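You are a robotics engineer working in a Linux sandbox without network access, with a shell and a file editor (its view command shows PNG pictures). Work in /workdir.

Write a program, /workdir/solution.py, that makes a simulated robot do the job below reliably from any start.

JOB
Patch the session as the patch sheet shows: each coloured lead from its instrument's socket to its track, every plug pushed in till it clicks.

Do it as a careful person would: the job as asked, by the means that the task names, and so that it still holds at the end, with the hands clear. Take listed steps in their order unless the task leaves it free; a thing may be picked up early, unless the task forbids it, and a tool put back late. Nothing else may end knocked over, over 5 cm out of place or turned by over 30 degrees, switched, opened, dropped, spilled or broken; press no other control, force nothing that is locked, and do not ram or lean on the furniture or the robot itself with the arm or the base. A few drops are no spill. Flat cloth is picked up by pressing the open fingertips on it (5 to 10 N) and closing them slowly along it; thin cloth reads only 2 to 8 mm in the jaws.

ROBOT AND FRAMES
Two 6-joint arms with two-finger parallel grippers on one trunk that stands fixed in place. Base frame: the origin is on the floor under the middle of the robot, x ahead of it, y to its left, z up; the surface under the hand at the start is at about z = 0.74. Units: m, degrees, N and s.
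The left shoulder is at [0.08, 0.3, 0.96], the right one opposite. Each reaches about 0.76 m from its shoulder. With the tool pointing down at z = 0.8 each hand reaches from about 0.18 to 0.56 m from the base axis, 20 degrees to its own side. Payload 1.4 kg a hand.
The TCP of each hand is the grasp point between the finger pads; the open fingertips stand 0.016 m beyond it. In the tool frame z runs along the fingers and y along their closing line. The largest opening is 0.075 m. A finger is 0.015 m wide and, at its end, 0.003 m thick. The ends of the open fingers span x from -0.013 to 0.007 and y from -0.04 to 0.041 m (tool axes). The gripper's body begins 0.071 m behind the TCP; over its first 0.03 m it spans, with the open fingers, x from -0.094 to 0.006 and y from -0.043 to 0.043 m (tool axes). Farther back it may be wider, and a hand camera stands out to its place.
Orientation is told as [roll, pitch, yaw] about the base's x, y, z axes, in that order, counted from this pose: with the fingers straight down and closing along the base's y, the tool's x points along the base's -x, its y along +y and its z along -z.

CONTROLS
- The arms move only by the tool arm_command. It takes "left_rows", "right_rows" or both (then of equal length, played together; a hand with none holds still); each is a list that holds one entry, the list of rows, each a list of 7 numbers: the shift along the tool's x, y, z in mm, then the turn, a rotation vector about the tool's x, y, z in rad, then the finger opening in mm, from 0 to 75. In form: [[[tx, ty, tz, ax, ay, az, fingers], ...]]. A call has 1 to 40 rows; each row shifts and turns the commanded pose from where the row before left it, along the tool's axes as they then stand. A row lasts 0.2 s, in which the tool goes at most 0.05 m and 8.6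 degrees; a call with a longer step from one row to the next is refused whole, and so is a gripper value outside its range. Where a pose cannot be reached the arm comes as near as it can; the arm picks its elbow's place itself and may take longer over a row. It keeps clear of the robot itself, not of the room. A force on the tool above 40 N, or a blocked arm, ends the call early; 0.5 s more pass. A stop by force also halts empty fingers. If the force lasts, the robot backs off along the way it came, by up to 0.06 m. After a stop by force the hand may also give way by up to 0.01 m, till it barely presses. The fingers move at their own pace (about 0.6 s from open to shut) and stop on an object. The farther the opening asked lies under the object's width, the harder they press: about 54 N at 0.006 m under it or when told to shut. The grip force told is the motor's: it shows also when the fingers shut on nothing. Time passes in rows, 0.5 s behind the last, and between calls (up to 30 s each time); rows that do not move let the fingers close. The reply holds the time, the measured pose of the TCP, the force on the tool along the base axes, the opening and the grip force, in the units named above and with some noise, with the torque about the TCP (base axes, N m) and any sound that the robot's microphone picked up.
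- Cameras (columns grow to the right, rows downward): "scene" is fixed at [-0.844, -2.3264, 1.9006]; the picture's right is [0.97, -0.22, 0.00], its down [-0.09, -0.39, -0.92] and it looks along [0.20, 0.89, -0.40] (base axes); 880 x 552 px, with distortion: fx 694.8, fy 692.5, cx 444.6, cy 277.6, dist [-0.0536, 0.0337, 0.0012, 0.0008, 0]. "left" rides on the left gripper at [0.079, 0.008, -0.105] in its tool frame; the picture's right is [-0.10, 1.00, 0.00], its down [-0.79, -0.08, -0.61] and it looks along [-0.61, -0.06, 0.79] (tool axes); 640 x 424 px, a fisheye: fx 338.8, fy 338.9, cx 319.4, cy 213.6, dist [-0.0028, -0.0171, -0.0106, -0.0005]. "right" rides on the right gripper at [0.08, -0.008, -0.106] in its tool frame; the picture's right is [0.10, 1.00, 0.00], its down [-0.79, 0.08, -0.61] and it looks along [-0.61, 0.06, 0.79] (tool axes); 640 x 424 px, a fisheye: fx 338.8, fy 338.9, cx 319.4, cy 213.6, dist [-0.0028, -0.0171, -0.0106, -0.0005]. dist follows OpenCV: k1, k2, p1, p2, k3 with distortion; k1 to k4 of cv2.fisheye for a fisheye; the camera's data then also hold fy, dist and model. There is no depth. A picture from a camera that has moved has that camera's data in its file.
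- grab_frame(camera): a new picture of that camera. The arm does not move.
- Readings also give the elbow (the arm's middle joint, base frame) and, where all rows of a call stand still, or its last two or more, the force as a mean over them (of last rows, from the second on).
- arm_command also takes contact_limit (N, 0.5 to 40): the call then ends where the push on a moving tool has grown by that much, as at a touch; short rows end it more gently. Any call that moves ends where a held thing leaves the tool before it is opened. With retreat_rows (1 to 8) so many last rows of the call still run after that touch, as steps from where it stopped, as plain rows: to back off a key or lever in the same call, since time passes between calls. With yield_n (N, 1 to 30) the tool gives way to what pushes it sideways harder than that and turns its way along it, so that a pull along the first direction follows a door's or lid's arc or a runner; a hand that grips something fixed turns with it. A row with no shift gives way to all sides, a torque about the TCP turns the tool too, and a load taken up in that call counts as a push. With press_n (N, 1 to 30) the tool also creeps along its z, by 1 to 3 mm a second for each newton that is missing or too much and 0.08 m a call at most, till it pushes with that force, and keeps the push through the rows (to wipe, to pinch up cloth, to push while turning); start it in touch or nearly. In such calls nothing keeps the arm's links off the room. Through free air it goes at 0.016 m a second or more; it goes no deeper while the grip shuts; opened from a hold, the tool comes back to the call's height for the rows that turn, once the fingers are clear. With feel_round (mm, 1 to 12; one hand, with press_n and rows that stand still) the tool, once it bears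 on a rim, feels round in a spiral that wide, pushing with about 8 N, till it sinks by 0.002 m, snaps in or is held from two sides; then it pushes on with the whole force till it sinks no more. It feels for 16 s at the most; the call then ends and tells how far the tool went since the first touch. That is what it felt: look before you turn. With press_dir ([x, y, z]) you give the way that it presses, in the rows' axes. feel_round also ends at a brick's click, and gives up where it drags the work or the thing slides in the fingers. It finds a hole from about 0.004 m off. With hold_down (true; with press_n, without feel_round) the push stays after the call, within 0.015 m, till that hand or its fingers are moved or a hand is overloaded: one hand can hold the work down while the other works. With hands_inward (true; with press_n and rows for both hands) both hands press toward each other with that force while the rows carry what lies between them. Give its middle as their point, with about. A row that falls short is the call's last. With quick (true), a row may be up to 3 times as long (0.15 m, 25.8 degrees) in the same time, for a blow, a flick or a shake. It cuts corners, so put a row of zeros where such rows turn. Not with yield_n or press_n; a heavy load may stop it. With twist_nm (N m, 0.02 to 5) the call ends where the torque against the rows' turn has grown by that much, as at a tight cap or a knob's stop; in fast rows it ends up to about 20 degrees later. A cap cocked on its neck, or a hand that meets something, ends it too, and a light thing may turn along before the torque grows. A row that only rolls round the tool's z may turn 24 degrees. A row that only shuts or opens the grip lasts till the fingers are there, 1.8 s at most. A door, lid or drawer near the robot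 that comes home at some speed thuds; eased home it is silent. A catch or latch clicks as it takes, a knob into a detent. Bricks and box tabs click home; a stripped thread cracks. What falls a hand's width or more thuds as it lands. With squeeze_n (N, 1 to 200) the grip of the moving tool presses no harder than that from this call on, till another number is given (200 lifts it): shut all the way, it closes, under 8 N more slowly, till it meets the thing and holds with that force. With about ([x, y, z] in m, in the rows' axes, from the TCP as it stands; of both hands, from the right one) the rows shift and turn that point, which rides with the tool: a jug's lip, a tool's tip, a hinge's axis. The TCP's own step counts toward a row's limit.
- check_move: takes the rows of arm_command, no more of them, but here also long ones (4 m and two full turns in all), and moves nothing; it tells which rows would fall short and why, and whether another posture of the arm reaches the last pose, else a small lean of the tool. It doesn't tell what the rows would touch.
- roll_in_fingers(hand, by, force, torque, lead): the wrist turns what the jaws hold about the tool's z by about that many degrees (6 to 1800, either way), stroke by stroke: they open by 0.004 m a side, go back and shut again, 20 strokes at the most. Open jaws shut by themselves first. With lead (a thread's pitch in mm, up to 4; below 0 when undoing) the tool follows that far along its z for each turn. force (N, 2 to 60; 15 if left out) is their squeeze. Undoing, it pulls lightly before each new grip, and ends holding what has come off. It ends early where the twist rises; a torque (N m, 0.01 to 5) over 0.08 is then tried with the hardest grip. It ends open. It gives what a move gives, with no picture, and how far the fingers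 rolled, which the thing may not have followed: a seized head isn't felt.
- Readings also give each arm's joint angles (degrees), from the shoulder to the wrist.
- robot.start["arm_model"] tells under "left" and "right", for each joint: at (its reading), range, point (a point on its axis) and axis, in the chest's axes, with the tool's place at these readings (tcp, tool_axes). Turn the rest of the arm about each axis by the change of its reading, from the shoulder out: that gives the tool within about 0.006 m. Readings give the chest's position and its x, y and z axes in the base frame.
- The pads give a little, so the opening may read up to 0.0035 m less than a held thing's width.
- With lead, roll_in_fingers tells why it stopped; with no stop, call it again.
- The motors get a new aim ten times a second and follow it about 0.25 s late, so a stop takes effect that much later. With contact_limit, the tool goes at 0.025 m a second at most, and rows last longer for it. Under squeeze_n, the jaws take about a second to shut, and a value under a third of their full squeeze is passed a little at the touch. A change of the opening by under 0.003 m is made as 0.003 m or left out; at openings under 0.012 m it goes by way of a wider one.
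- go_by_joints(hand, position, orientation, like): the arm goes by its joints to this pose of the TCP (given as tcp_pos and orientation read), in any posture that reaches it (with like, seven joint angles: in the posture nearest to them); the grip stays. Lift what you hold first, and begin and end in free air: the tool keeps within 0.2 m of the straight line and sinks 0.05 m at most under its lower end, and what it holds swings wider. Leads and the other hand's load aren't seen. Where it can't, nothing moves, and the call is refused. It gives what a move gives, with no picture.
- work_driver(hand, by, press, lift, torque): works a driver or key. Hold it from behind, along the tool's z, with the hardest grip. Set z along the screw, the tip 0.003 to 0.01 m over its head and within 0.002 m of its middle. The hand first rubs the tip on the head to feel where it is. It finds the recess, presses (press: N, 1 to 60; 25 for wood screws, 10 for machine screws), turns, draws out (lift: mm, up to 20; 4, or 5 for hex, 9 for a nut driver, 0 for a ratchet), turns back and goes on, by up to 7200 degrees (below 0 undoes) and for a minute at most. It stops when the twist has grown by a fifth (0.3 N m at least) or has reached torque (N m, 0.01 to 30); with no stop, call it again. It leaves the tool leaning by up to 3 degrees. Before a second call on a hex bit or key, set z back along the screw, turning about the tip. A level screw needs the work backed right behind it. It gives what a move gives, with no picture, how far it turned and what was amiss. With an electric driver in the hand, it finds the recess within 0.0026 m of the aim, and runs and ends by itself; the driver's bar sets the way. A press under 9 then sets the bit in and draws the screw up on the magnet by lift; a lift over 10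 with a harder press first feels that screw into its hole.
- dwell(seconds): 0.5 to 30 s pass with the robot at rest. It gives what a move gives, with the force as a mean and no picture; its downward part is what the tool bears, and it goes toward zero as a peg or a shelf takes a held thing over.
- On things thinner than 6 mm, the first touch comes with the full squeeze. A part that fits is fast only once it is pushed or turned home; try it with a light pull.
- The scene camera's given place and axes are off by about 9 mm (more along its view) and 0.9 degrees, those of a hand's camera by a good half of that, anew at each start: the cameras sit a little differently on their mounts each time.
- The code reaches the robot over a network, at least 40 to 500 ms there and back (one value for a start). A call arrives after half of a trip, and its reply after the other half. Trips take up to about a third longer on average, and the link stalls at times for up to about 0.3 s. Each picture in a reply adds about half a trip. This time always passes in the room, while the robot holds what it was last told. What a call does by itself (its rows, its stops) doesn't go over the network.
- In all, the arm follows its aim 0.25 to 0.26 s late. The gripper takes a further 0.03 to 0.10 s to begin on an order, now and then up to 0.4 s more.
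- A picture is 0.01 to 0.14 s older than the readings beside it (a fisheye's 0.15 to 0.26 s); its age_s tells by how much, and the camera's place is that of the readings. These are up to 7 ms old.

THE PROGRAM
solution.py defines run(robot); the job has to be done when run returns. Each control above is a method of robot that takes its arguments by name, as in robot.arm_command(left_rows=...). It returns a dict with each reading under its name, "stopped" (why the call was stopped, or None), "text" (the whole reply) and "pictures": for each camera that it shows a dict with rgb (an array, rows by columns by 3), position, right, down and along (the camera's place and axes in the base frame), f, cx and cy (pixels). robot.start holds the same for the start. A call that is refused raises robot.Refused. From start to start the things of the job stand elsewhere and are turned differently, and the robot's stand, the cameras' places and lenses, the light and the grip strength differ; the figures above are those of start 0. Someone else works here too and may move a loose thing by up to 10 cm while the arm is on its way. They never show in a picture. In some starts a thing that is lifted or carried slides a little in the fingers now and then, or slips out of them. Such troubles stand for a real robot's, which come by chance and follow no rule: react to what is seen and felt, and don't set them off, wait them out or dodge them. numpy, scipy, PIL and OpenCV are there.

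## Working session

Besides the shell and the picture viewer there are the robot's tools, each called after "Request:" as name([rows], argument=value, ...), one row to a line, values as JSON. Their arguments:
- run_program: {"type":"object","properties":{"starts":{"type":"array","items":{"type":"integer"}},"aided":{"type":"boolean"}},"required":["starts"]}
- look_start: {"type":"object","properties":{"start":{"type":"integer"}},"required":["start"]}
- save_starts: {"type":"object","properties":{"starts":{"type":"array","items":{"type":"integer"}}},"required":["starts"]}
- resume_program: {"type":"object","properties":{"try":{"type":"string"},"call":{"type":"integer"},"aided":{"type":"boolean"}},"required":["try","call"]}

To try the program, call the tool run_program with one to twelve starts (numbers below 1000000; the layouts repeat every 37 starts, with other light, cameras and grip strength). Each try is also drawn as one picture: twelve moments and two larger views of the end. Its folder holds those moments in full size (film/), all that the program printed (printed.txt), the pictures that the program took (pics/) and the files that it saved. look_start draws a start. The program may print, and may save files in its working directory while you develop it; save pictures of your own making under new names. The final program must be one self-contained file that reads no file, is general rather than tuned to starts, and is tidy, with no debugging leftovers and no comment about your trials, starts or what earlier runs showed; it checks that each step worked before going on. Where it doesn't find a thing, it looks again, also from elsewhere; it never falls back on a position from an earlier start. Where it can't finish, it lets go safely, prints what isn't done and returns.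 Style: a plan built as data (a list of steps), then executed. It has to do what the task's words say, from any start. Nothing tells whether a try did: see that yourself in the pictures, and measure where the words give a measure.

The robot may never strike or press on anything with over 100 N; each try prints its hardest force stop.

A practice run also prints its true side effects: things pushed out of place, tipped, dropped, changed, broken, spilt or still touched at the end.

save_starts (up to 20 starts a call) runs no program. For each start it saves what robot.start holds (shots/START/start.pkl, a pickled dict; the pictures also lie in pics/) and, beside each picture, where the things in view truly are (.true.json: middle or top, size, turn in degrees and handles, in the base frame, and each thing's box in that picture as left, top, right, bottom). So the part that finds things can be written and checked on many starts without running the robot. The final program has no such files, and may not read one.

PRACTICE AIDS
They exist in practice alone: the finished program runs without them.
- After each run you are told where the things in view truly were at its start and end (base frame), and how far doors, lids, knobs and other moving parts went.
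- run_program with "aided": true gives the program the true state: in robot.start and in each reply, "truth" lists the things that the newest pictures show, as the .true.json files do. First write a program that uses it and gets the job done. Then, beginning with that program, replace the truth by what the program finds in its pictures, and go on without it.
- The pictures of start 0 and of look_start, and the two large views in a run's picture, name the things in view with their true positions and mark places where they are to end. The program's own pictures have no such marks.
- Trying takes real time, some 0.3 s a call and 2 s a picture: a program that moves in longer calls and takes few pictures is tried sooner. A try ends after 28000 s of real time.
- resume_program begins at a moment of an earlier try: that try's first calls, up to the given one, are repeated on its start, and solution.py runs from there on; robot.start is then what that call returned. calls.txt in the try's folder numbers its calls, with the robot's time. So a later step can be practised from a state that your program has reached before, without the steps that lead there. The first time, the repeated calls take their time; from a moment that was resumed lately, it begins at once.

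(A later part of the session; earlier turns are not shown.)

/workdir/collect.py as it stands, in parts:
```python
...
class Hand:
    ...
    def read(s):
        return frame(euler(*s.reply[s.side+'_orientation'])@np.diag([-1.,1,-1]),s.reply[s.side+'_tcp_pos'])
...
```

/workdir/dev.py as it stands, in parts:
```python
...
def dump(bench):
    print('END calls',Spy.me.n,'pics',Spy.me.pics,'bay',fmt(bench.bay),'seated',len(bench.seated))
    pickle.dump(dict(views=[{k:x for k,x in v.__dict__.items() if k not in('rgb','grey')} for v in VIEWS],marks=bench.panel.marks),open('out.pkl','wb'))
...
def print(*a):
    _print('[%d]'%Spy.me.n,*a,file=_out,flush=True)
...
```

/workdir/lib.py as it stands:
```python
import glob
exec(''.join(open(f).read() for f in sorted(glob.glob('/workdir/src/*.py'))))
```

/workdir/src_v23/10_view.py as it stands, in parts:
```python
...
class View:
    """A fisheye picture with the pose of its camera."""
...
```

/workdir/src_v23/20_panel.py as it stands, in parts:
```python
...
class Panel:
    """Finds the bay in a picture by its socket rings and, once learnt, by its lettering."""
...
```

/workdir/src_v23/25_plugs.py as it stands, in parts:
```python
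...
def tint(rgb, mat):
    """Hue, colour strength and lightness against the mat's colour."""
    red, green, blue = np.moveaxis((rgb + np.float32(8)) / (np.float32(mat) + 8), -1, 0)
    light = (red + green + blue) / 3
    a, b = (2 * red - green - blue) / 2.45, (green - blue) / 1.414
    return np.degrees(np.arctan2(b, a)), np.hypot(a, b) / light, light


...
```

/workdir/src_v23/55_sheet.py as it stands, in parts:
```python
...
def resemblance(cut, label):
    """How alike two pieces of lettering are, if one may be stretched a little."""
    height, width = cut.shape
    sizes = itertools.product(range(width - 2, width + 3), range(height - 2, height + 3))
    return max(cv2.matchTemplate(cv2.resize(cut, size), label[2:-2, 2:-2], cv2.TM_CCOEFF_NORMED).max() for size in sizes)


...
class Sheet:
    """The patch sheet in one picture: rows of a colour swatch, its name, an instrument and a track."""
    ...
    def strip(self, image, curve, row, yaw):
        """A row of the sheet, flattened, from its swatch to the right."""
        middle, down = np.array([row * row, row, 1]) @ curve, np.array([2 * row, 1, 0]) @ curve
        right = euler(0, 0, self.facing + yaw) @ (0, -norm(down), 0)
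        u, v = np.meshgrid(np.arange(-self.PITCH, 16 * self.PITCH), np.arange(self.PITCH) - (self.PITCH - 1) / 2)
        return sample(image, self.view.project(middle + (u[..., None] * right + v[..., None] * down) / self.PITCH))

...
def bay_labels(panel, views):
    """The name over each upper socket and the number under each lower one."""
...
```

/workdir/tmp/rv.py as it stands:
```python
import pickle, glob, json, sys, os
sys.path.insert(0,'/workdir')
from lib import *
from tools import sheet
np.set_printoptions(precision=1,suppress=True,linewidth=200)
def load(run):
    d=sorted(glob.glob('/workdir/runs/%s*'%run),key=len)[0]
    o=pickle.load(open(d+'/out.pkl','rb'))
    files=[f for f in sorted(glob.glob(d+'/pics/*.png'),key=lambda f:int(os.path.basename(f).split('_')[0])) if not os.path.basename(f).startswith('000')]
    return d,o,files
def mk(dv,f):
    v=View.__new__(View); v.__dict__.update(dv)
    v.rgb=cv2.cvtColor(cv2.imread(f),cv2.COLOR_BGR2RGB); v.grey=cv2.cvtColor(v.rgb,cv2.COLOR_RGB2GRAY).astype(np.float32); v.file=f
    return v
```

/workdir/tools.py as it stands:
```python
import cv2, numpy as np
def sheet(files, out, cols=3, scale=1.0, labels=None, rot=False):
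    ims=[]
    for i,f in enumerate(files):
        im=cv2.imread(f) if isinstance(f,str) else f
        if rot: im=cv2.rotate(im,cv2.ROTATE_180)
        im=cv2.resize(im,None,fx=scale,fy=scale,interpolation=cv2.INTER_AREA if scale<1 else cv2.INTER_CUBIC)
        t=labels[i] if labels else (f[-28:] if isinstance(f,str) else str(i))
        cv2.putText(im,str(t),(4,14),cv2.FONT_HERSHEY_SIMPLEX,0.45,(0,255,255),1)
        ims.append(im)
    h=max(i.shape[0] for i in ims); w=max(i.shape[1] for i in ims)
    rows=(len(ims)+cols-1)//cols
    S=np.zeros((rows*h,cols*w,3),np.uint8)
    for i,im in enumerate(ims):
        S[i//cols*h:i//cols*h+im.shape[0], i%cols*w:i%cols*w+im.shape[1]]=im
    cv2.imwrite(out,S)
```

View /workdir/tmp/o.png

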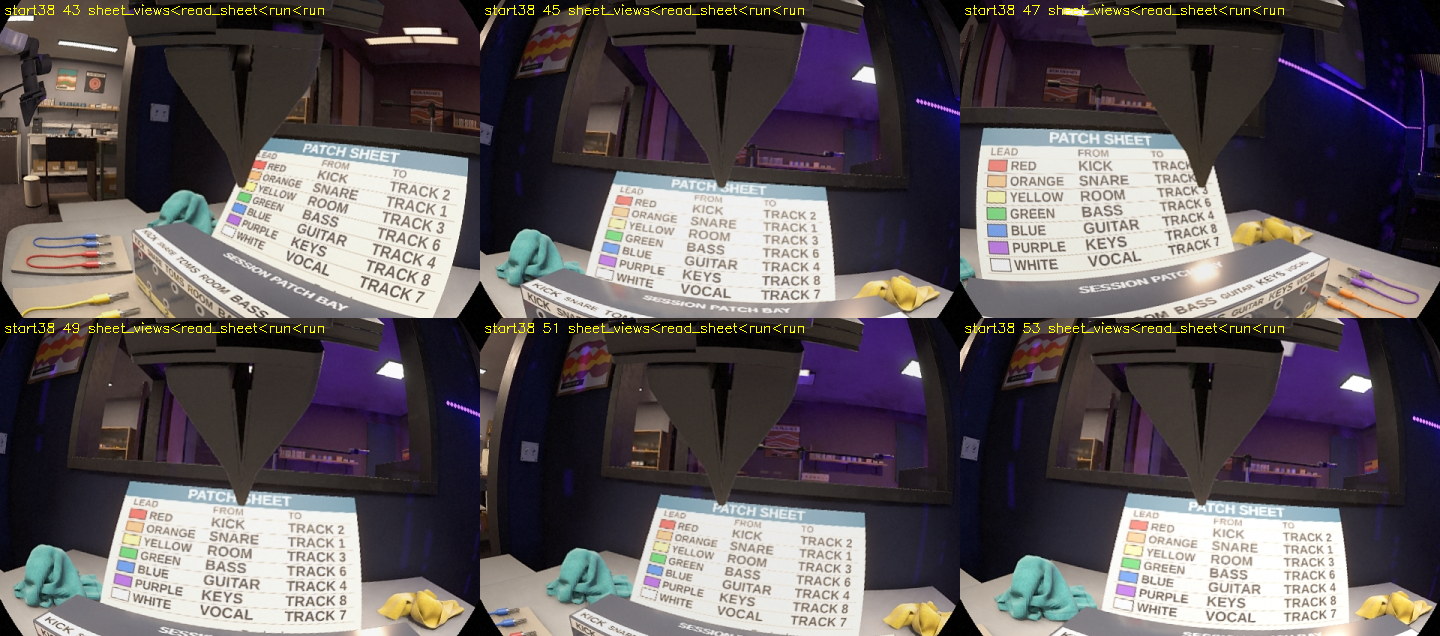

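```bash
cd /workdir && sed -n 1,95p src/55_sheet.py; sed -n 1,40p src/25_plugs.py; ls tmp/*.py | tr '\n' ' '; grep -l "read_sheet\|Sheet(" tmp/*.py
```

```text
# ---------------------------------------------------------------- reading the patch sheet

def runs(mask, gap):
    """The (start, end) of each stretch of true values, with gaps up to the given length bridged."""
    places = np.nonzero(mask)[0]
    parts = np.split(places, np.nonzero(np.diff(places) > gap)[0] + 1)
    return [(part[0], part[-1] + 1) for part in parts if len(part)]


def lettering(grey, size):
    """The dark writing in a cut-out, trimmed and stretched to a (width, height), with a margin."""
    grey = cv2.resize(grey.astype(np.float32), None, fx=3, fy=3, interpolation=cv2.INTER_CUBIC)
    paper, darkest = np.percentile(grey, (75, 3))
    ink = ramp(-grey, -paper, 1e-3 - darkest).astype(np.float32)
    rows = max(runs(ink.max(1) > 0.6, 1), key=lambda run: run[1] - run[0], default=(0, len(ink)))
    columns = np.nonzero(ink[slice(*rows)].max(0) > 0.55)[0]
    columns = (columns[0], columns[-1] + 1) if len(columns) else (0, ink.shape[1])
    ink[:max(rows[0] - 4, 0)] = ink[rows[1] + 4:] = ink[[0, -1]] = 0
    grid = [low - 0.5 + (np.arange(-3, count + 3) + 0.5) * (high - low) / count
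            for (low, high), count in zip((columns, rows), size)]
    return cv2.GaussianBlur(sample(ink, np.stack(np.meshgrid(*grid), -1)), (0, 0), 1.0)


def resemblance(cut, label):
    """How alike two pieces of lettering are, if one may be stretched a little."""
    height, width = cut.shape
    sizes = itertools.product(range(width - 2, width + 3), range(height - 2, height + 3))
    return max(cv2.matchTemplate(cv2.resize(cut, size), label[2:-2, 2:-2], cv2.TM_CCOEFF_NORMED).max() for size in sizes)


def assigned(scores):
    """For each row of scores, a label of its own; None unless that is also the best one for the row."""
    rows, numbers = linear_sum_assignment(-scores)
    print("  match", numbers, scores[rows, numbers].round(2).tolist(), np.sort(scores)[:, -2].round(2).tolist())  # dbg
    return numbers if (numbers == scores.argmax(1)).all() else None


class Sheet:
    """The patch sheet in one picture: rows of a colour swatch, its name, an instrument and a track."""

    WORD, DIGIT = (72, 18), (16, 22)
    PITCH = 30  # pixels from row to row in a flattened strip
    TILT = 20.0

    def __init__(self, view, bay):
        self.view, self.facing = view, heading(bay)
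        self.ahead = apply(bay, (0.14, 0, 0.13))

    def swatches(self):
        """The middle of the first coloured swatch, the step from row to row and the number of the last one."""
        span = np.arange(0.34, -0.34, -0.001)
        y, z = np.meshgrid(span, span[140:-180])
        plane = apply(placed(*self.ahead, self.facing, self.TILT), np.stack([0 * y, y, z], -1))
        pixels = self.view.project(plane)
        rgb = cv2.GaussianBlur(sample(self.view.rgb, pixels), (0, 0), 1.0).astype(np.float32)
        paper = cv2.dilate(cv2.blur(rgb, (3, 3)), np.ones((31, 55), np.uint8))
        ratio = (rgb + 8) / (paper + 8)
        vivid = (np.ptp(ratio, axis=2) > 0.24) & (np.ptp(paper, axis=2) < 0.35 * paper.max(2)) & self.view.inside(pixels)
        vivid = cv2.morphologyEx(np.uint8(vivid), cv2.MORPH_OPEN, np.ones((4, 4), np.uint8))
        _, _, boxes, middles = cv2.connectedComponentsWithStats(vivid)
        width, height, area = boxes[:, 2:].T
        good = (height > 5) & (height < 26) & (width > 0.8 * height) & (width < 2.6 * height) & (area > 0.65 * width * height)
        middles, height, best = middles[good], height[good], ([], [])
        for first, second in itertools.permutations(range(len(middles)), 2):
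            step = middles[second] - middles[first]
            if 1.1 * height[first] < step[1] < 2.4 * height[first] and abs(step[0]) < 0.5 * step[1]:
                rows = np.round((middles - middles[first]) @ step / (step @ step))
                near = (norm(middles - middles[first] - rows[:, None] * step, axis=1) < 0.3 * step[1]) & (abs(rows) < 8)
                if near.sum() > len(best[0]):
                    best = rows[near] - rows[near].min(), middles[near]
        if len(set(best[0])) < 5:
            return None
        rows, places = best[0], sample(plane.astype(np.float32), best[1])
        return np.polyfit(rows, places, 2), int(rows.max())

    def strip(self, image, curve, row, yaw):
        """A row of the sheet, flattened, from its swatch to the right."""
        middle, down = np.array([row * row, row, 1]) @ curve, np.array([2 * row, 1, 0]) @ curve
        right = euler(0, 0, self.facing + yaw) @ (0, -norm(down), 0)
        u, v = np.meshgrid(np.arange(-self.PITCH, 16 * self.PITCH), np.arange(self.PITCH) - (self.PITCH - 1) / 2)
        return sample(image, self.view.project(middle + (u[..., None] * right + v[..., None] * down) / self.PITCH))

    def words(self, strip):
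        """The cut-outs of a row's instrument and of its track's number, and where the track stands; or None."""
        paper = cv2.dilate(np.percentile(strip, 90, axis=0)[None], np.ones((1, self.PITCH), np.uint8))[0]
        darkness = 1 - strip[5:-5].min(0) / np.maximum(paper, 1)
        inked = darkness > 0.5 * np.percentile(darkness[2 * self.PITCH:4 * self.PITCH], 90)
        inked[:2 * self.PITCH] = True
        groups = runs(inked, int(0.5 * self.PITCH))
        if len(groups) < 3:
            return None
        (start, end), (first, last) = groups[1:3]
        letters = runs(inked[first:last], 1)


# ---------------------------------------------------------------- plugs
# A plug's pose has its origin in the middle of the barrel and its x toward the tip.

BARREL_RADIUS, RIM_RADIUS, BARREL_HALF, TIP, TAIL, SHAFT = 0.0067, 0.0071, 0.013, 0.047, 0.023, 0.029
# Against the mat's colour: the lowest and highest hue, and the usual strength.
TINTS = {"red": (-20, 14, 0.9), "orange": (15, 39, 0.7), "yellow": (41, 76, 0.75), "green": (120, 162, 0.63),
         "blue": (205, 241, 0.78), "purple": (242, 280, 0.67), "white": (180, 255, 0.17)}


def ramp(value, low, high):
    return np.clip((value - low) / (high - low), 0, 1)


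def tint(rgb, mat):
    """Hue, colour strength and lightness against the mat's colour."""
    red, green, blue = np.moveaxis((rgb + np.float32(8)) / (np.float32(mat) + 8), -1, 0)
    light = (red + green + blue) / 3
    a, b = (2 * red - green - blue) / 2.45, (green - blue) / 1.414
    return np.degrees(np.arctan2(b, a)), np.hypot(a, b) / light, light


def likeness(rgb, mat, colour):
    """How much each pixel has of a lead's colour; about 1 on the lead itself."""
    hue, strength, light = tint(cv2.GaussianBlur(rgb.astype(np.float32), (0, 0), 0.6), mat)
    low, high, usual = TINTS[colour]
    suits = ramp((high - low) / 2 - np.abs(wrapped(hue - (low + high) / 2)), -4, 4)
    if colour == "white":
        around = cv2.medianBlur(np.uint8(np.clip(light * 120, 1, 255)), 91) / np.float32(120)
        suits = suits * ramp(strength, 0.42, 0.3) * ramp(light / around, 0.7, 1.05)
    return (suits * np.minimum(strength / usual, 1.2) * ramp(light, 0.03, 0.12)).astype(np.float32)


def directions(yaw, pitch):
    return np.stack([np.cos(yaw) * np.cos(pitch), np.sin(yaw) * np.cos(pitch), -np.sin(pitch)], -1)


def outline_score(view, image, places, axes, margin):
    """For each plug (place, axis): colour just inside its outline less colour just outside it."""
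tmp/c1.py tmp/c2.py tmp/c3.py tmp/c4.py tmp/c5.py tmp/c6.py tmp/c7.py tmp/d1.py tmp/d2.py tmp/d3.py tmp/d4.py tmp/d5.py tmp/d6.py tmp/d7.py tmp/d8.py tmp/e1.py tmp/e2.py tmp/e3.py tmp/e4.py tmp/ed.py tmp/f1.py tmp/p1.py tmp/p2.py tmp/rv.py tmp/short.py tmp/show.py tmp/d5.py
tmp/d6.py
tmp/d7.py
```

```bash
cd /workdir && cat tmp/d7.py; cat > tmp/g1.py <<'E'
exec(open('tmp/rv.py').read())
import lib, builtins
lib.print=lambda *a:None
TRUE={'red':(0,1),'orange':(1,0),'yellow':(3,2),'green':(4,5),'blue':(5,3),'purple':(6,7),'white':(7,6)}
names=list(TRUE)
out={}
seen=set()
for d in sorted(glob.glob('runs/02[0-5]_*'),reverse=True):
    run=d[5:]; st=run.split('start')[1]
    if not os.path.exists(d+'/out.pkl'): continue
    _,o,files=load(run)
    sv=[mk(dv,f) for dv,f in zip(o['views'],files) if dv['tag'].startswith('sheet_views')]
    if st in seen and len(sv)<6: continue
    seen.add(st)
    cal=[mk(dv,f) for dv,f in zip(o['views'],files) if 'surveyed' in dv]
    out[run]=(cal,sv)
    print(run,len(cal),len(sv),end='; ')
pickle.dump({k:([v.__dict__ for v in a],[v.__dict__ for v in b]) for k,(a,b) in out.items()},open('tmp/sheets.pkl','wb'))
E
python3 tmp/g1.py; grep -n "def usual_look" -A14 src/20_panel.py
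```

```text
exec(open('tmp/rv.py').read())
import lib
lib.print=lambda *a:None
rows=[]
for run in sys.argv[1:]:
  d,o,files=load(run)
  vs=[mk(dv,f) for dv,f in zip(o['views'],files) if 'surveyed' in dv]
  labels=bay_labels(Panel(),vs)
  cells=[labels[k] for k in (9,8,10,13,11,15,14)]
  for dv,f in [x for x in zip(o['views'],files) if 'sheet' in x[0]['tag']][:4]:
        r=Sheet(mk(dv,f),np.eye(4)).rows()
        if len(r)==7 and len(cells)<21: cells+=[x[2] for x in r]
  cells+=[cells[0]*0]*(21-len(cells)); rows.append(np.hstack(cells))
cv2.imwrite('tmp/o.png',cv2.resize(np.uint8(np.clip(np.vstack(rows),0,1)*255),None,fx=2.6,fy=2.6,interpolation=cv2.INTER_CUBIC))
025_start63 14 8; 025_start59 14 6; 025_start55 18 3; 025_start49 13 3; 025_start47 14 5; 025_start44 18 3; 025_start38 16 18; 025_start12 15 3; 023_start48 18 3; 023_start41 18 14; 023_start3 18 12; 023_start22 14 4; 023_start16 18 3; 023_start10 14 3; 023_start1 17 3; 022_start3 18 15; 022_start22 14 13; 021_start5 18 0; 021_start0 18 0; 020_start2 18 0; 24:    def usual_look(self, views, place, wide, high=None):
25-        """What most of the surveyed pictures show at a place, or None."""
26-        cuts = [self.patch(view, inv(view.surveyed), place, wide, high) for view in views]
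27-        cuts = [standard(cut) for cut, seen in cuts if seen]
28-        usual = np.median(cuts, 0) if len(cuts) >= 3 else None
29-        alike = [cut for cut in cuts if usual is not None and (cut * usual).mean() > 0.85 * usual.std()]
30-        return np.mean(alike, 0).astype(np.float32) if len(alike) >= 2 else None
31-
32-    def learn(self, views):
33-        """Adds the labels and the numbers as marks, for they stay in sight when the sockets are full."""
34-        places = [s + (0, side, LABEL_OFFSET) for s in UPPER for side in (-0.011, 0.011)]
35-        places += [s - (0, 0, LABEL_OFFSET) for s in LOWER] + [LOWER[0] + (0, 0.033, -LABEL_OFFSET)]
36-        looks = [(place, self.usual_look(views, place, self.HALF)) for place in places]
37-        self.marks += [(place, look) for place, look in looks if look is not None]
38-
```

```bash
cd /workdir && cat > tmp/g2.py <<'E'
exec(open('tmp/rv.py').read())
import lib
lib.print=lambda *a:None
TRUE={'red':(0,1),'orange':(1,0),'yellow':(3,2),'green':(4,5),'blue':(5,3),'purple':(6,7),'white':(7,6)}
names=list(TRUE)
D=pickle.load(open('tmp/sheets.pkl','rb'))
def V(d):
    v=View.__new__(View); v.__dict__.update(d); return v
np.set_printoptions(precision=2)
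res={}
for run,(cal,sv) in D.items():
    if not sv: continue
    labels=bay_labels(Panel(),[V(d) for d in cal])
    R=[]
    for d in sv:
        sw=[]
        oc=Sheet.colour
        def colour(self,strip):
            m=self.PITCH//2
            swatch=strip[m-5:m+5,self.PITCH-10:self.PITCH+10].reshape(-1,3)
            hue,strength,light=tint(swatch,np.percentile(strip[:,2*self.PITCH:6*self.PITCH],75,axis=(0,1)))
            return (oc(self,strip),float(np.angle(np.exp(1j*np.radians(hue)).mean(),deg=True)),float(np.median(strength)),float(np.percentile(light,10)))
        Sheet.colour=colour
        rows=Sheet(V(d),np.eye(4)).rows()
        Sheet.colour=oc
        for c,word,digit in rows:
            scores=np.array([resemblance(word if k<8 else digit,l) for k,l in enumerate(labels)],float)
            R.append((d['n'],c,scores))
    res[run]=R
    # by the word
    line=[]
    for name,(u,l) in TRUE.items():
        rs=[r for r in R if r[2][:8].argmax()==u and r[2][:8].max()>0.7]
        if not rs: line.append(name[0]+' none'); continue
        S=np.array([r[2][8:] for r in rs]); m=S[:,l]-np.delete(S,l,1).max(1)
        line.append('%s n%d m%.2f/%.2f'%(name[0],len(rs),m.min(),np.median(m)))
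    print(run,' | '.join(line))
pickle.dump(res,open('tmp/sheetres.pkl','wb'))
for name,(u,l) in TRUE.items():
    X=np.array([r[1][1:] for R in res.values() for r in R if r[2][:8].argmax()==u and r[2][:8].max()>0.7])
    print(name,len(X),'hue',np.percentile(X[:,0],[0,2,50,98,100]),'str',np.percentile(X[:,1],[0,2,50,98,100]),'light',np.percentile(X[:,2],[0,2,50]))
E
python3 tmp/g2.py
```

```text
025_start63 r n8 m-0.04/0.01 | o n8 m0.14/0.16 | y n8 m-0.02/0.01 | g n8 m0.05/0.07 | b n8 m0.17/0.17 | p n8 m0.06/0.08 | w n8 m0.20/0.24
025_start59 r n5 m0.04/0.08 | o n5 m0.19/0.20 | y n6 m-0.11/0.01 | g n6 m0.06/0.08 | b n6 m0.00/0.19 | p n6 m0.02/0.09 | w n5 m0.21/0.23
025_start55 r n3 m0.03/0.05 | o n3 m0.15/0.16 | y n3 m-0.04/-0.03 | g n3 m0.08/0.10 | b n3 m0.14/0.15 | p n3 m0.07/0.08 | w n3 m0.22/0.25
025_start49 r n3 m0.06/0.07 | o n3 m0.15/0.15 | y n3 m0.09/0.10 | g n3 m0.10/0.10 | b n3 m0.24/0.24 | p n3 m0.08/0.09 | w n3 m0.24/0.25
025_start47 r n5 m-0.23/0.06 | o n5 m-0.43/0.16 | y n5 m-0.32/0.05 | g n5 m0.07/0.10 | b n5 m0.16/0.20 | p n5 m0.07/0.08 | w n5 m0.21/0.25
025_start44 r n3 m0.09/0.13 | o n3 m0.15/0.16 | y n3 m0.08/0.10 | g n3 m0.06/0.08 | b n3 m0.22/0.23 | p n3 m0.08/0.10 | w n3 m0.24/0.24
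025_start38 r n15 m-0.41/0.11 | o n16 m-0.39/0.21 | y n16 m-0.17/0.13 | g n17 m-0.14/0.11 | b n17 m0.12/0.28 | p n17 m-0.00/0.10 | w n17 m-0.21/0.27
025_start12 r n3 m0.12/0.12 | o n3 m0.21/0.22 | y n3 m0.12/0.14 | g n3 m0.08/0.09 | b n3 m0.27/0.27 | p n3 m0.09/0.09 | w n3 m0.24/0.25
023_start48 r n3 m0.10/0.13 | o n3 m0.17/0.19 | y n3 m0.10/0.11 | g n3 m0.10/0.10 | b n3 m0.26/0.27 | p n3 m0.11/0.11 | w n3 m0.26/0.26
023_start41 r n11 m-0.37/0.09 | o n11 m-0.37/0.20 | y n12 m-0.22/0.09 | g n13 m-0.19/0.08 | b n12 m0.07/0.24 | p n14 m-0.12/0.12 | w n14 m-0.27/0.26
023_start3 r n9 m-0.23/0.02 | o n9 m-0.33/0.16 | y n10 m-0.18/0.01 | g n11 m-0.12/0.04 | b n11 m0.00/0.16 | p n11 m0.05/0.09 | w n10 m-0.26/0.23
023_start22 r n3 m0.05/0.06 | o n3 m0.16/0.18 | y n4 m-0.25/-0.02 | g n4 m0.06/0.07 | b n4 m-0.04/0.17 | p n4 m0.05/0.08 | w n3 m0.22/0.23
023_start16 r n3 m0.08/0.09 | o n3 m0.15/0.16 | y n3 m0.05/0.06 | g n3 m0.07/0.08 | b n3 m0.23/0.23 | p n3 m0.09/0.10 | w n3 m0.26/0.26
023_start10 r n3 m0.08/0.09 | o n3 m0.16/0.16 | y n3 m0.05/0.06 | g n3 m0.09/0.09 | b n3 m0.21/0.21 | p n3 m0.11/0.11 | w n3 m0.25/0.26
023_start1 r n3 m0.09/0.11 | o n3 m0.20/0.21 | y n3 m0.07/0.10 | g n3 m0.10/0.12 | b n3 m0.20/0.26 | p n3 m0.06/0.09 | w n3 m0.18/0.25
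022_start3 r n12 m-0.24/0.04 | o n12 m-0.36/0.16 | y n13 m-0.16/0.00 | g n14 m-0.18/0.06 | b n13 m0.12/0.19 | p n15 m-0.07/0.10 | w n13 m-0.29/0.21
022_start22 r n11 m-0.26/0.03 | o n11 m-0.27/0.16 | y n11 m-0.11/-0.00 | g n13 m-0.14/0.05 | b n13 m-0.21/0.15 | p n11 m-0.04/0.08 | w n11 m-0.46/0.23
red 103 hue [-0.09 -0.01  1.03  4.89  5.13] str [0.49 0.52 0.68 0.96 0.99] light [0.52 0.54 0.63]
orange 104 hue [25.07 25.91 28.16 36.83 38.  ] str [0.26 0.27 0.46 0.71 0.76] light [0.69 0.7  0.78]
yellow 109 hue [53.29 54.9  60.33 62.31 62.67] str [0.18 0.2  0.4  0.65 0.68] light [0.81 0.81 0.87]
green 115 hue [122.28 123.02 131.58 134.65 134.91] str [0.41 0.44 0.51 0.61 0.62] light [0.52 0.53 0.6 ]
blue 113 hue [-141.43 -140.91 -137.81 -136.31 -135.95] str [0.47 0.49 0.67 0.78 0.82] light [0.61 0.63 0.68]
purple 115 hue [-96.25 -96.11 -93.12 -82.17 -81.72] str [0.42 0.43 0.53 0.59 0.61] light [0.65 0.66 0.71]
white 110 hue [-149.26 -146.4  -133.8  -119.63 -116.24] str [0.01 0.01 0.07 0.13 0.15] light [0.99 0.99 1.05]
```

```bash
cd /workdir && grep -E "match|sheet" runs/025_start55/log.txt | cut -c1-150; cat > tmp/g3.py <<'E'
exec(open('tmp/rv.py').read())
import lib
lib.print=lambda *a:None
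D=pickle.load(open('tmp/sheets.pkl','rb'))
def V(d):
    v=View.__new__(View); v.__dict__.update(d); return v
rows=[]
for run in sys.argv[1:]:
    cal,sv=D[run]
    labels=bay_labels(Panel(),[V(d) for d in cal])
    cells=[labels[k] for k in (9,8,10,13,11,15,14,12)]
    for d in sv[:4]:
        r=Sheet(V(d),np.eye(4)).rows()
        if len(r)==7 and len(cells)<22: cells+=[x[2] for x in r]
    cells+=[cells[0]*0]*(22-len(cells)); rows.append(np.hstack(cells))
cv2.imwrite('tmp/o.png',cv2.resize(np.uint8(np.clip(np.vstack(rows),0,1)*255),None,fx=2.8,fy=2.8,interpolation=cv2.INTER_CUBIC))
E
python3 tmp/g3.py 025_start55 025_start63 025_start59 023_start3 023_start22 025_start12 025_start38 023_start16
```

```text
[43]   sheet 20.0 5 ['red', 'orange', 'yellow', 'green', 'blue', 'purple', 'white']
[45]   sheet 19.5 5 ['red', 'orange', 'yellow', 'green', 'blue', 'purple', 'white']
[47]   sheet 19.5 5 ['red', 'orange', 'yellow', 'green', 'blue', 'purple', 'white']
[47]   match [0 1 3 4 5 6 7] [0.97, 0.92, 0.95, 0.96, 0.86, 0.93, 0.85] [0.71, 0.57, 0.66, 0.57, 0.47, 0.55, 0.58]
[47]   match [1 0 2 5 3 7 6] [0.91, 0.95, 0.9, 0.93, 0.95, 0.91, 0.94] [0.85, 0.79, 0.9, 0.83, 0.79, 0.83, 0.71]
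```

View /workdir/tmp/o.png

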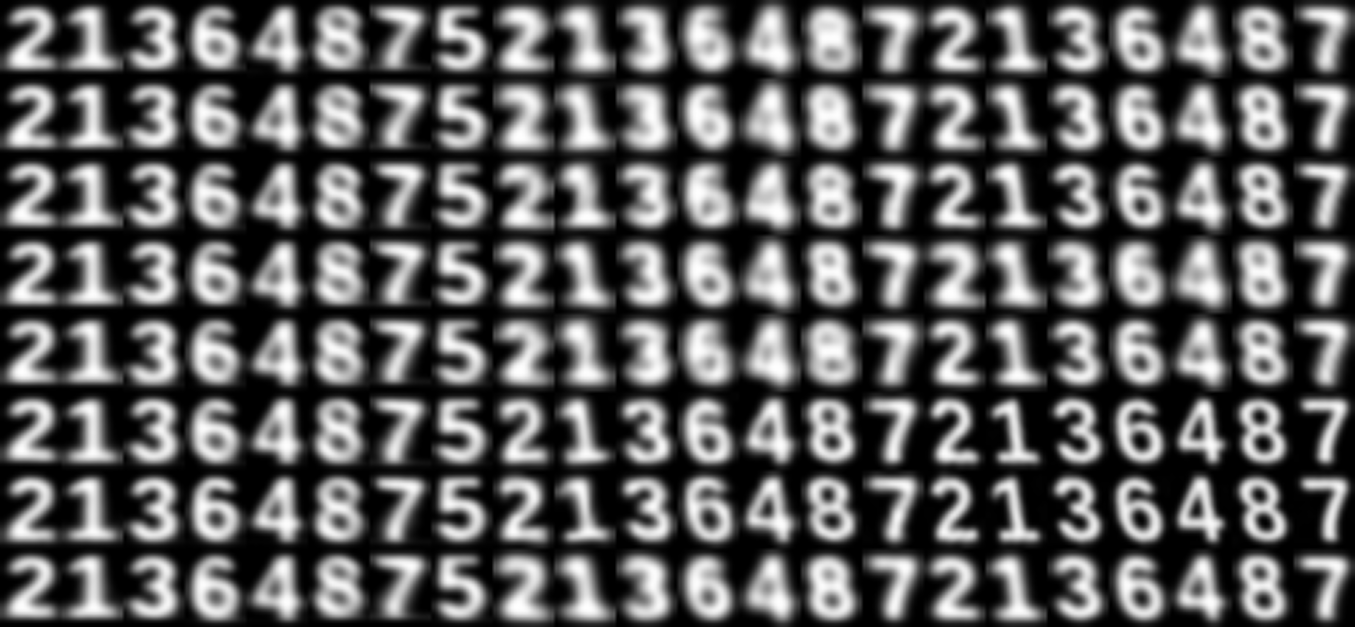

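```bash
cd /workdir && ls && wc -l src/*.py && cat src/00_head.py && cat src/40_hand.py
```

```text
__pycache__
a1.py
a10.py
a11.py
a12.py
a2.py
a3.py
a4.py
a5.py
a6.py
a7.py
a8.py
a9.py
base.py
build.sh
cam.py
collect.py
dev.py
exp
exp_lib.py
lib.py
main.py
old
pics
runs
shots
solution.py
src
src_v21
src_v22
src_v23
start0
t1.py
t2.py
t3.py
t4.py
t5.py
t6.py
t7.py
tmp
tools.py
view.py
  100 src/00_head.py
   70 src/10_view.py
  147 src/20_panel.py
  153 src/25_plugs.py
   60 src/30_chain.py
   59 src/35_shape.py
  305 src/40_hand.py
  259 src/50_bench.py
  169 src/55_sheet.py
  158 src/60_push.py
  417 src/70_patcher.py
   63 src/80_plan.py
 1960 total
"""Patch the session: plug each coloured lead into the sockets that the patch sheet names."""
import contextlib
import functools
import itertools
import math
from dataclasses import dataclass

import cv2
import numpy as np
from scipy.optimize import least_squares, linear_sum_assignment

inv = np.linalg.inv
norm = np.linalg.norm

# The bay's frame: origin on the mat under the middle of the front panel, x into the bay, z up.
UPPER = np.array([[0, 0.1875 - 0.05 * i, 0.0747] for i in range(8)])
LOWER = np.array([[0, 0.1625 - 0.05 * i, 0.0330] for i in range(8)])
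SOCKETS = np.vstack([UPPER, LOWER])
LABEL_OFFSET = 0.0178
BAY_HALF_WIDTH, BAY_HEIGHT, BAY_DEPTH = 0.218, 0.102, 0.08
MAT_HEIGHT = 0.748


class Trouble(Exception):
    """A step did not work out."""


class Hopeless(Trouble):
    """A step cannot be done as things lie."""


# ---------------------------------------------------------------- geometry

def turn(vector):
    return cv2.Rodrigues(np.asarray(vector, float))[0]


def turn_vector(rotation):
    skew = (rotation - rotation.T)[[2, 0, 1], [1, 2, 0]] / 2
    sine, cosine = norm(skew), (np.trace(rotation) - 1) / 2
    if cosine < -0.99:
        return cv2.Rodrigues(rotation)[0].ravel()
    return skew * (math.atan2(sine, cosine) / sine if sine > 1e-12 else 1.0)


def frame(rotation=None, position=(0, 0, 0)):
    pose = np.eye(4)
    if rotation is not None:
        pose[:3, :3] = rotation
    pose[:3, 3] = position
    return pose


def shift(x=0.0, y=0.0, z=0.0):
    return frame(position=(x, y, z))


def twist(six):
    return frame(turn(six[3:]), six[:3])


def difference(a, b):
    """Shift and turn from pose a to pose b, along the outer axes."""
    return np.r_[b[:3, 3] - a[:3, 3], turn_vector(b[:3, :3] @ a[:3, :3].T)]


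def displaced(pose, six):
    return frame(turn(six[3:]) @ pose[:3, :3], pose[:3, 3] + six[:3])


def apply(pose, points):
    return np.asarray(points, float) @ pose[:3, :3].T + pose[:3, 3]


def euler(roll, pitch, yaw):
    r, p, y = np.radians([roll, pitch, yaw])
    return turn([0, 0, y]) @ turn([0, p, 0]) @ turn([r, 0, 0])


def tool_rotation(lean, yaw=0.0, roll=0.0):
    """Fingers down, leaning forward by lean degrees, rolled about the heading, which is yaw."""
    return euler(roll, 0, yaw) @ euler(0, -lean, 0) @ np.diag([-1.0, 1.0, -1.0])


def heading(pose):
    return math.degrees(math.atan2(pose[1, 0], pose[0, 0]))


def placed(x, y, z=0.0, yaw=0.0, pitch=0.0):
    return frame(euler(0, pitch, yaw), (x, y, z))


def wrapped(degrees):
    return (degrees + 180) % 360 - 180


def nearest_rotation(matrix):
    u, _, v = np.linalg.svd(np.array(matrix, float))
    return u @ v



class Hand:
    """An arm with its gripper and camera. Its poses are in the frame that the bay had at first."""

    STIFFNESS = np.array([280.0, 320.0, 300.0, 13.3, 13.0, 13.0])
    FLEX = np.array([0.0007] * 3 + [0.003] * 3)
    FLAW_SIZES = np.r_[0.05, 0.05, 0.003, 0.05, [0.005] * 3, [0.011] * 3, 0.01, 0.01, 0.04, 0.04, 0.08]

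    def __init__(self, robot, side):
        self.robot, self.side = robot, side
        self.chain = Chain(robot.start["arm_model"][side], np.array(robot.start["chest position"]))
        self.joints = self.chain.home
        self.take(robot.start)
        self.aim, self.opening, self.resting, self.clicks = self.joints, 75.0, False, 0
        self.stand = np.eye(4)
        self.flaws = np.zeros(15)  # of the stand (4), the camera's mount (6) and the joints' zeros (5)
        self.mounts, self.sightings, self.fingertips = [], [], []
        self.mat = None
        self.note_fingers(View(robot.start["pictures"][side]))

    def take(self, reply):
        self.reply, name = reply, self.side + "_"
        self.read = frame(euler(*reply[name + "orientation"]) @ np.diag([-1.0, 1.0, -1.0]), reply[name + "tcp_pos"])
        told = np.radians(np.array(reply[name + "joint angles"])[Chain.JOINTS])
        solved = self.chain.solve(self.read, told)
        self.joints = told if solved is None else solved
        self.width = reply[name + "grip_width"]
        self.load = np.r_[reply[name + "wrist_force"], reply[name + "torque"]]

    # What the readings truly mean

    def slip(self, joints, flaws):
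        """How far the links lie from where the motors are read."""
        pose, axes, points = self.chain.unfold(joints)
        weight = np.cross(pose[:3, 3] - 0.12 * pose[:3, 2] - points, (0, 0, -1.0))
        return np.r_[0, flaws[10:]] + 0.03 * (weight * axes).sum(1)

    def footing(self, flaws):
        return frame(turn([0, 0, flaws[3]]), flaws[:3]) @ self.stand

    def truly(self, joints, flaws=None):
        flaws = self.flaws if flaws is None else flaws
        return self.footing(flaws) @ self.chain.forward(joints + self.slip(joints, flaws))

    def joints_for(self, pose):
        pose = inv(self.footing(self.flaws)) @ pose
        joints = self.chain.solve(pose, self.chain.guess(pose))
        return None if joints is None else joints - self.slip(joints, self.flaws)

    def allows(self, joints, spare=4.0):
        """Whether the joints can stand so, with the hand and its camera clear of the robot's own base."""
        if self.chain.slack(joints) < spare:
            return False
        tool = self.chain.forward(joints)
        lens, grip = apply(tool, self.told_mount[:3, 3]), tool[:3, 3]
        least = 0.193 + 0.008 * abs(tool[1, 0]) + 0.0013 * spare
        return lens[2] > 0.92 or abs(lens[1]) > 0.46 or (lens[0] > least and grip[0] > 0.238)

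    def reaches(self, pose, spare=4.0):
        return self.allows(self.joints_for(pose), spare)

    def bearing(self, point):
        """The direction from the shoulder to a point, in degrees."""
        x, y, _ = point - apply(self.footing(self.flaws), self.chain.points[0])
        return math.degrees(math.atan2(y, x))

    def balls(self, joints):
        """Balls that take in the hand and the forearm at some joint angles."""
        points = apply(self.footing(self.flaws), self.chain.unfold(joints + self.slip(joints, self.flaws))[2])
        forearm = np.c_[np.linspace(points[2], points[3], 6), np.full(6, 0.04)]
        return np.vstack([np.c_[apply(self.truly(joints), HAND_BALLS[:, :3]), HAND_BALLS[:, 3]], forearm])

    @property
    def pose(self):
        return self.truly(self.joints)

    @property
    def mount(self):
        return self.told_mount @ twist(self.flaws[4:10])

    def look(self):
        view = View(self.robot.grab_frame(camera=self.side)["pictures"][self.side])
        self.note_fingers(view)
        self.place(view)
        view.side, view.mat = self.side, self.mat
        return view

    def view_joints(self, view):
        joints = self.chain.solve(view.read @ inv(self.told_mount), view.joints)
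        return view.joints if joints is None else joints

    def place(self, view):
        view.tool = self.truly(self.view_joints(view))
        view.pose = view.tool @ self.mount

    def note_fingers(self, view):
        """Notes where the camera is told to sit, and where it sees the tips of the open fingers."""
        view.joints = self.joints
        if len(self.mounts) < 9:
            self.mounts.append(inv(self.read) @ view.read)
            mean = np.mean(self.mounts, 0)
            self.told_mount = frame(nearest_rotation(mean[:3, :3]), mean[:3, 3])
        if self.width < 0.05:
            return
        light = np.log(view.rgb.max(2).astype(np.float32) + 20)
        u, v = np.meshgrid(*[np.arange(-14.0, 15.0)] * 2)
        for side in (1, -1):
            depth = np.minimum(np.minimum(v, 2.3 + 0.28 * v + side * u), 0.8 * (2.3 + 0.76 * v - side * u))
            wedge = cv2.GaussianBlur(np.clip(0.5 - depth, 0, 1).astype(np.float32), (0, 0), 1.0)
            point = np.array([0.0055, side * (self.width / 2 + 0.0015), 0.0132])
            guess = view.pixels(apply(inv(self.told_mount), point))
            cut = cv2.getRectSubPix(light, (121, 121), tuple(map(float, guess)))
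            best, offset = peak(cv2.matchTemplate(cut, wedge, cv2.TM_CCOEFF_NORMED))
            if best > 0.92:
                self.fingertips.append((point, guess + offset))

    def calibrate(self):
        """Fits the arm's flaws to the pictures of the bay and the fingertips; gives each picture's misfit."""
        views = self.sightings
        joints = [self.view_joints(view) for view in views]
        points, pixels = (np.array([tip[k] for tip in self.fingertips]) for k in (0, 1))

        def misfit(flaws):
            mount = self.told_mount @ twist(flaws[4:10])
            parts = [v.trust @ difference(v.surveyed, self.truly(q, flaws) @ mount) for v, q in zip(views, joints)]
            if len(points):
                parts.append((views[0].pixels(apply(inv(mount), points)) - pixels).ravel() / 0.8)
            return np.r_[np.concatenate(parts), flaws / self.FLAW_SIZES]

        fit = least_squares(misfit, self.flaws, x_scale=self.FLAW_SIZES, loss="soft_l1", f_scale=2.0, max_nfev=25)
        self.flaws = fit.x
        return norm(fit.fun[:6 * len(views)].reshape(-1, 6), axis=1)

    # Moving

    def rows(self, path):
        """The argument that takes the arm from its aim through a list of joint angles."""
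        poses = [self.chain.forward(joints) for joints in [self.aim, *path]]
        moves = [inv(a) @ b for a, b in zip(poses, poses[1:])]
        rows = [[*map(float, m[:3, 3] * 1000), *map(float, turn_vector(m[:3, :3])), self.opening] for m in moves]
        return {self.side + "_rows": [rows]}

    def clears(self, route, other, other_route):
        """Whether the arm would get along a route, and keep clear of the other arm while that goes along its own."""
        try:
            verdict = self.robot.check_move(**self.rows(route), **other.rows(other_route))["text"]
        except self.robot.Refused:
            return False
        return f"{self.side} hand would fall short" not in verdict and "other arm" not in verdict

    def play(self, route, step=0.035, hold=0, **options):
        """Leads the joints' aims through a list of angles; tells why the arm stopped, if it did."""
        path, last = [], self.aim
        for joints in route:
            change = difference(self.chain.forward(last), self.chain.forward(joints))
            count = int(max(norm(change[:3]) / step, norm(change[3:]) / 0.11, np.abs(joints - last).max() / 0.11)) + 1
            path += list(np.linspace(last, joints, count + 1)[1:])
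            last = joints
        path += [last] * hold
        for first in range(0, len(path), 40):
            try:
                reply = self.robot.arm_command(**self.rows(path[first:first + 40]), **options)
            except self.robot.Refused as refusal:
                return f"refused ({refusal})"
            self.take(reply)
            self.aim, self.resting = path[first:first + 40][-1], False
            self.clicks += any(line.startswith("heard") and "snap" in line for line in reply["text"].splitlines())
            if reply["stopped"] or "out of reach" in reply["text"]:
                self.recall_aim()
                return reply["stopped"] or "out of reach"
        return None

    def recall_aim(self):
        """Works out the joints' aims from where they stand and how hard they pull, if the noted ones are well off."""
        aim = self.joints - self.chain.jacobian(self.joints)[1].T @ self.load / self.STIFFNESS
        change = difference(self.chain.forward(self.aim), self.chain.forward(aim))
        if norm(change[:3]) > 0.006 or norm(change[3:]) > 0.025:
            print("    resync", self.side, change[:3] * 1000, np.degrees(change[3:]))  # dbg
            self.aim = aim

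    def must(self, route, **options):
        stop = self.play(route, **options)
        if stop:
            raise Trouble(f"the {self.side} arm stopped: {stop}")

    def route(self, poses, step):
        """Joint angles along straight lines from pose to pose; the joints bridge any stretch that is out of reach."""
        if not self.reaches(poses[-1], 1.0):
            raise Trouble(f"the {self.side} arm does not reach that far")
        route, last = [], self.truly(self.aim)
        for pose in poses:
            change = difference(last, pose)
            count = int(max(norm(change[:3]) / step, norm(change[3:]) / 0.1) * 1.05) + 1
            route += [self.joints_for(displaced(last, change * (k + 1) / count)) for k in range(count)]
            last = pose
        return [joints for joints in route if self.allows(joints, 1.0)]

    def go(self, *poses, opening=None, step=0.035, hold=1):
        route = self.route(poses, step)
        if opening is not None:
            self.opening = float(opening)
        self.must(route, step=step, hold=hold)

    def tug(self, poses, retreat):
        """Goes by short stretches, and so many of them back if something holds the hand; tells whether it got there."""
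        route = [self.aim] + self.route(poses, 0.013)
        for first in range(1, len(route), 2):
            self.must(route[first:first + 2], hold=1)
            print("    tug", self.miss()[:3] * 1000, self.load[:3].round())  # dbg
            if norm(self.miss()[:3]) > 0.013:
                self.must(route[first::-1][:2 * retreat], hold=1)
                return False
        return True

    def travel(self, pose, opening=None, height=0.15):
        """Goes to a pose by a way that lies above the bay and the leads; only up there do the fingers move."""
        over = [shift(z=max(height - end[2, 3], 0)) @ end for end in (self.truly(self.aim), pose)]
        if opening not in (None, self.opening) and self.pose[2, 3] < height - 0.02:
            self.go(over[0], hold=0)
        self.go(*over, pose, opening=opening)

    def withdraw(self, away):
        """Moves off by a shift, or by as much of it as the arm can."""
        poses = [shift(*share * np.asarray(away)) @ self.truly(self.aim) for share in (1, 0.75, 0.5, 0.25)]
        for pose in [pose for pose in poses if self.reaches(pose, 1.0)][:1]:
            self.go(pose, step=0.012)

    def rest(self):
        if not self.resting:
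            place = (0.30, 0.46 if self.side == "left" else -0.46, 1.02)
            self.travel(self.footing(self.flaws) @ frame(tool_rotation(20), place))
            self.resting = True
            self.recall_aim()

    def fingers(self, opening):
        self.opening = float(opening)
        self.play([], hold=3)

    def shut(self):
        """Closes the fingers slowly, and only then with their whole force."""
        self.opening = 0.0
        for _ in range(4):
            before = self.width
            self.play([], hold=3, squeeze_n=7)
            print("    shut", self.width, self.reply[self.side + "_gripper_force"], self.load[:3].round(), self.reply["time_s"])  # dbg
            if self.width < 0.0145 or self.width > before - 0.001:
                break
        self.play([], hold=3, squeeze_n=200)
        print("    shut", self.width, self.reply[self.side + "_gripper_force"], self.load[:3].round(), self.reply["time_s"])  # dbg

    def miss(self):
        return difference(self.chain.forward(self.aim), self.read)

    def tremble(self, joints, size=1.0, rows=8):
        """Aims that swing about the joint angles less and less, so that friction lets the arm come to them."""
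        swing = np.radians([0.4, 0.4, 0.4, 1.0, 1.0, 1.0]) * size
        middles = np.broadcast_to(joints, (rows + 1, 6))
        aims = [middle + swing * (1 - k / rows) * (-1) ** k for k, middle in enumerate(middles)]
        return [aim if self.allows(aim, 1.0) else middle for aim, middle in zip(aims, middles)]

    def settle(self, pose):
        """Comes to a pose in free air as exactly as the arm can."""
        joints = self.route([pose], 1.0)[-1]
        for _ in range(3):
            self.must(self.tremble(joints, 1.3), step=0.02, hold=1)
            miss = self.miss()
            print("    settle", self.side, miss[:3] * 1000, np.degrees(miss[3:]))  # dbg
            if norm(miss[:3]) < 0.0022 and norm(miss[3:]) < 0.012:
                return
            if norm(miss[:3]) > 0.016:
                raise Trouble(f"something holds the {self.side} hand back")
            self.aim = self.joints

    def lower(self, pose, height):
        """Comes down on a pose bit by bit from some height above it, but only till the hand bears on something."""
        for up in np.linspace(height, 0, int(height / 0.0016) + 2):
            joints = self.route([shift(z=up) @ pose], 1.0)[-1]
            self.must(self.tremble([*np.linspace(self.aim, joints, 6), joints, joints], 0.9, 7), hold=1)
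            print("    lower", round(up * 1000, 1), self.miss()[:3] * 1000, self.load[:3].round())  # dbg
            if self.load[2] > 7:
                return

    def strained(self):
        """The tool's pose, with the bending of the links under the present load."""
        return self.truly(self.joints + self.FLEX * (self.chain.jacobian(self.joints)[1].T @ self.load))

    def pressing(self, pose, force, point):
        """The joints' aims that hold the tool at a pose while it presses with a force at a point of the tool."""
        joints = self.joints_for(pose)
        if joints is None:
            raise Trouble(f"the {self.side} arm does not reach that far")
        tool, jacobian = self.chain.jacobian(joints + self.slip(joints, self.flaws))
        force = self.footing(self.flaws)[:3, :3].T @ force
        torques = jacobian.T @ np.r_[force, np.cross(tool[:3, :3] @ point, force)]
        return joints + torques * (1 / self.STIFFNESS + self.FLEX)

    def hardest(self, pose, direction, point):
        """The most force that the tool can press with before the arm would count as blocked."""
        free = self.chain.forward(self.pressing(pose, 0 * direction, point))
        for force in range(28, 0, -1):
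            aim = self.pressing(pose, force * direction, point)
            if self.chain.slack(aim) > 3 and norm(difference(free, self.chain.forward(aim))[:3]) < 0.108:
                return force
        return 0
```

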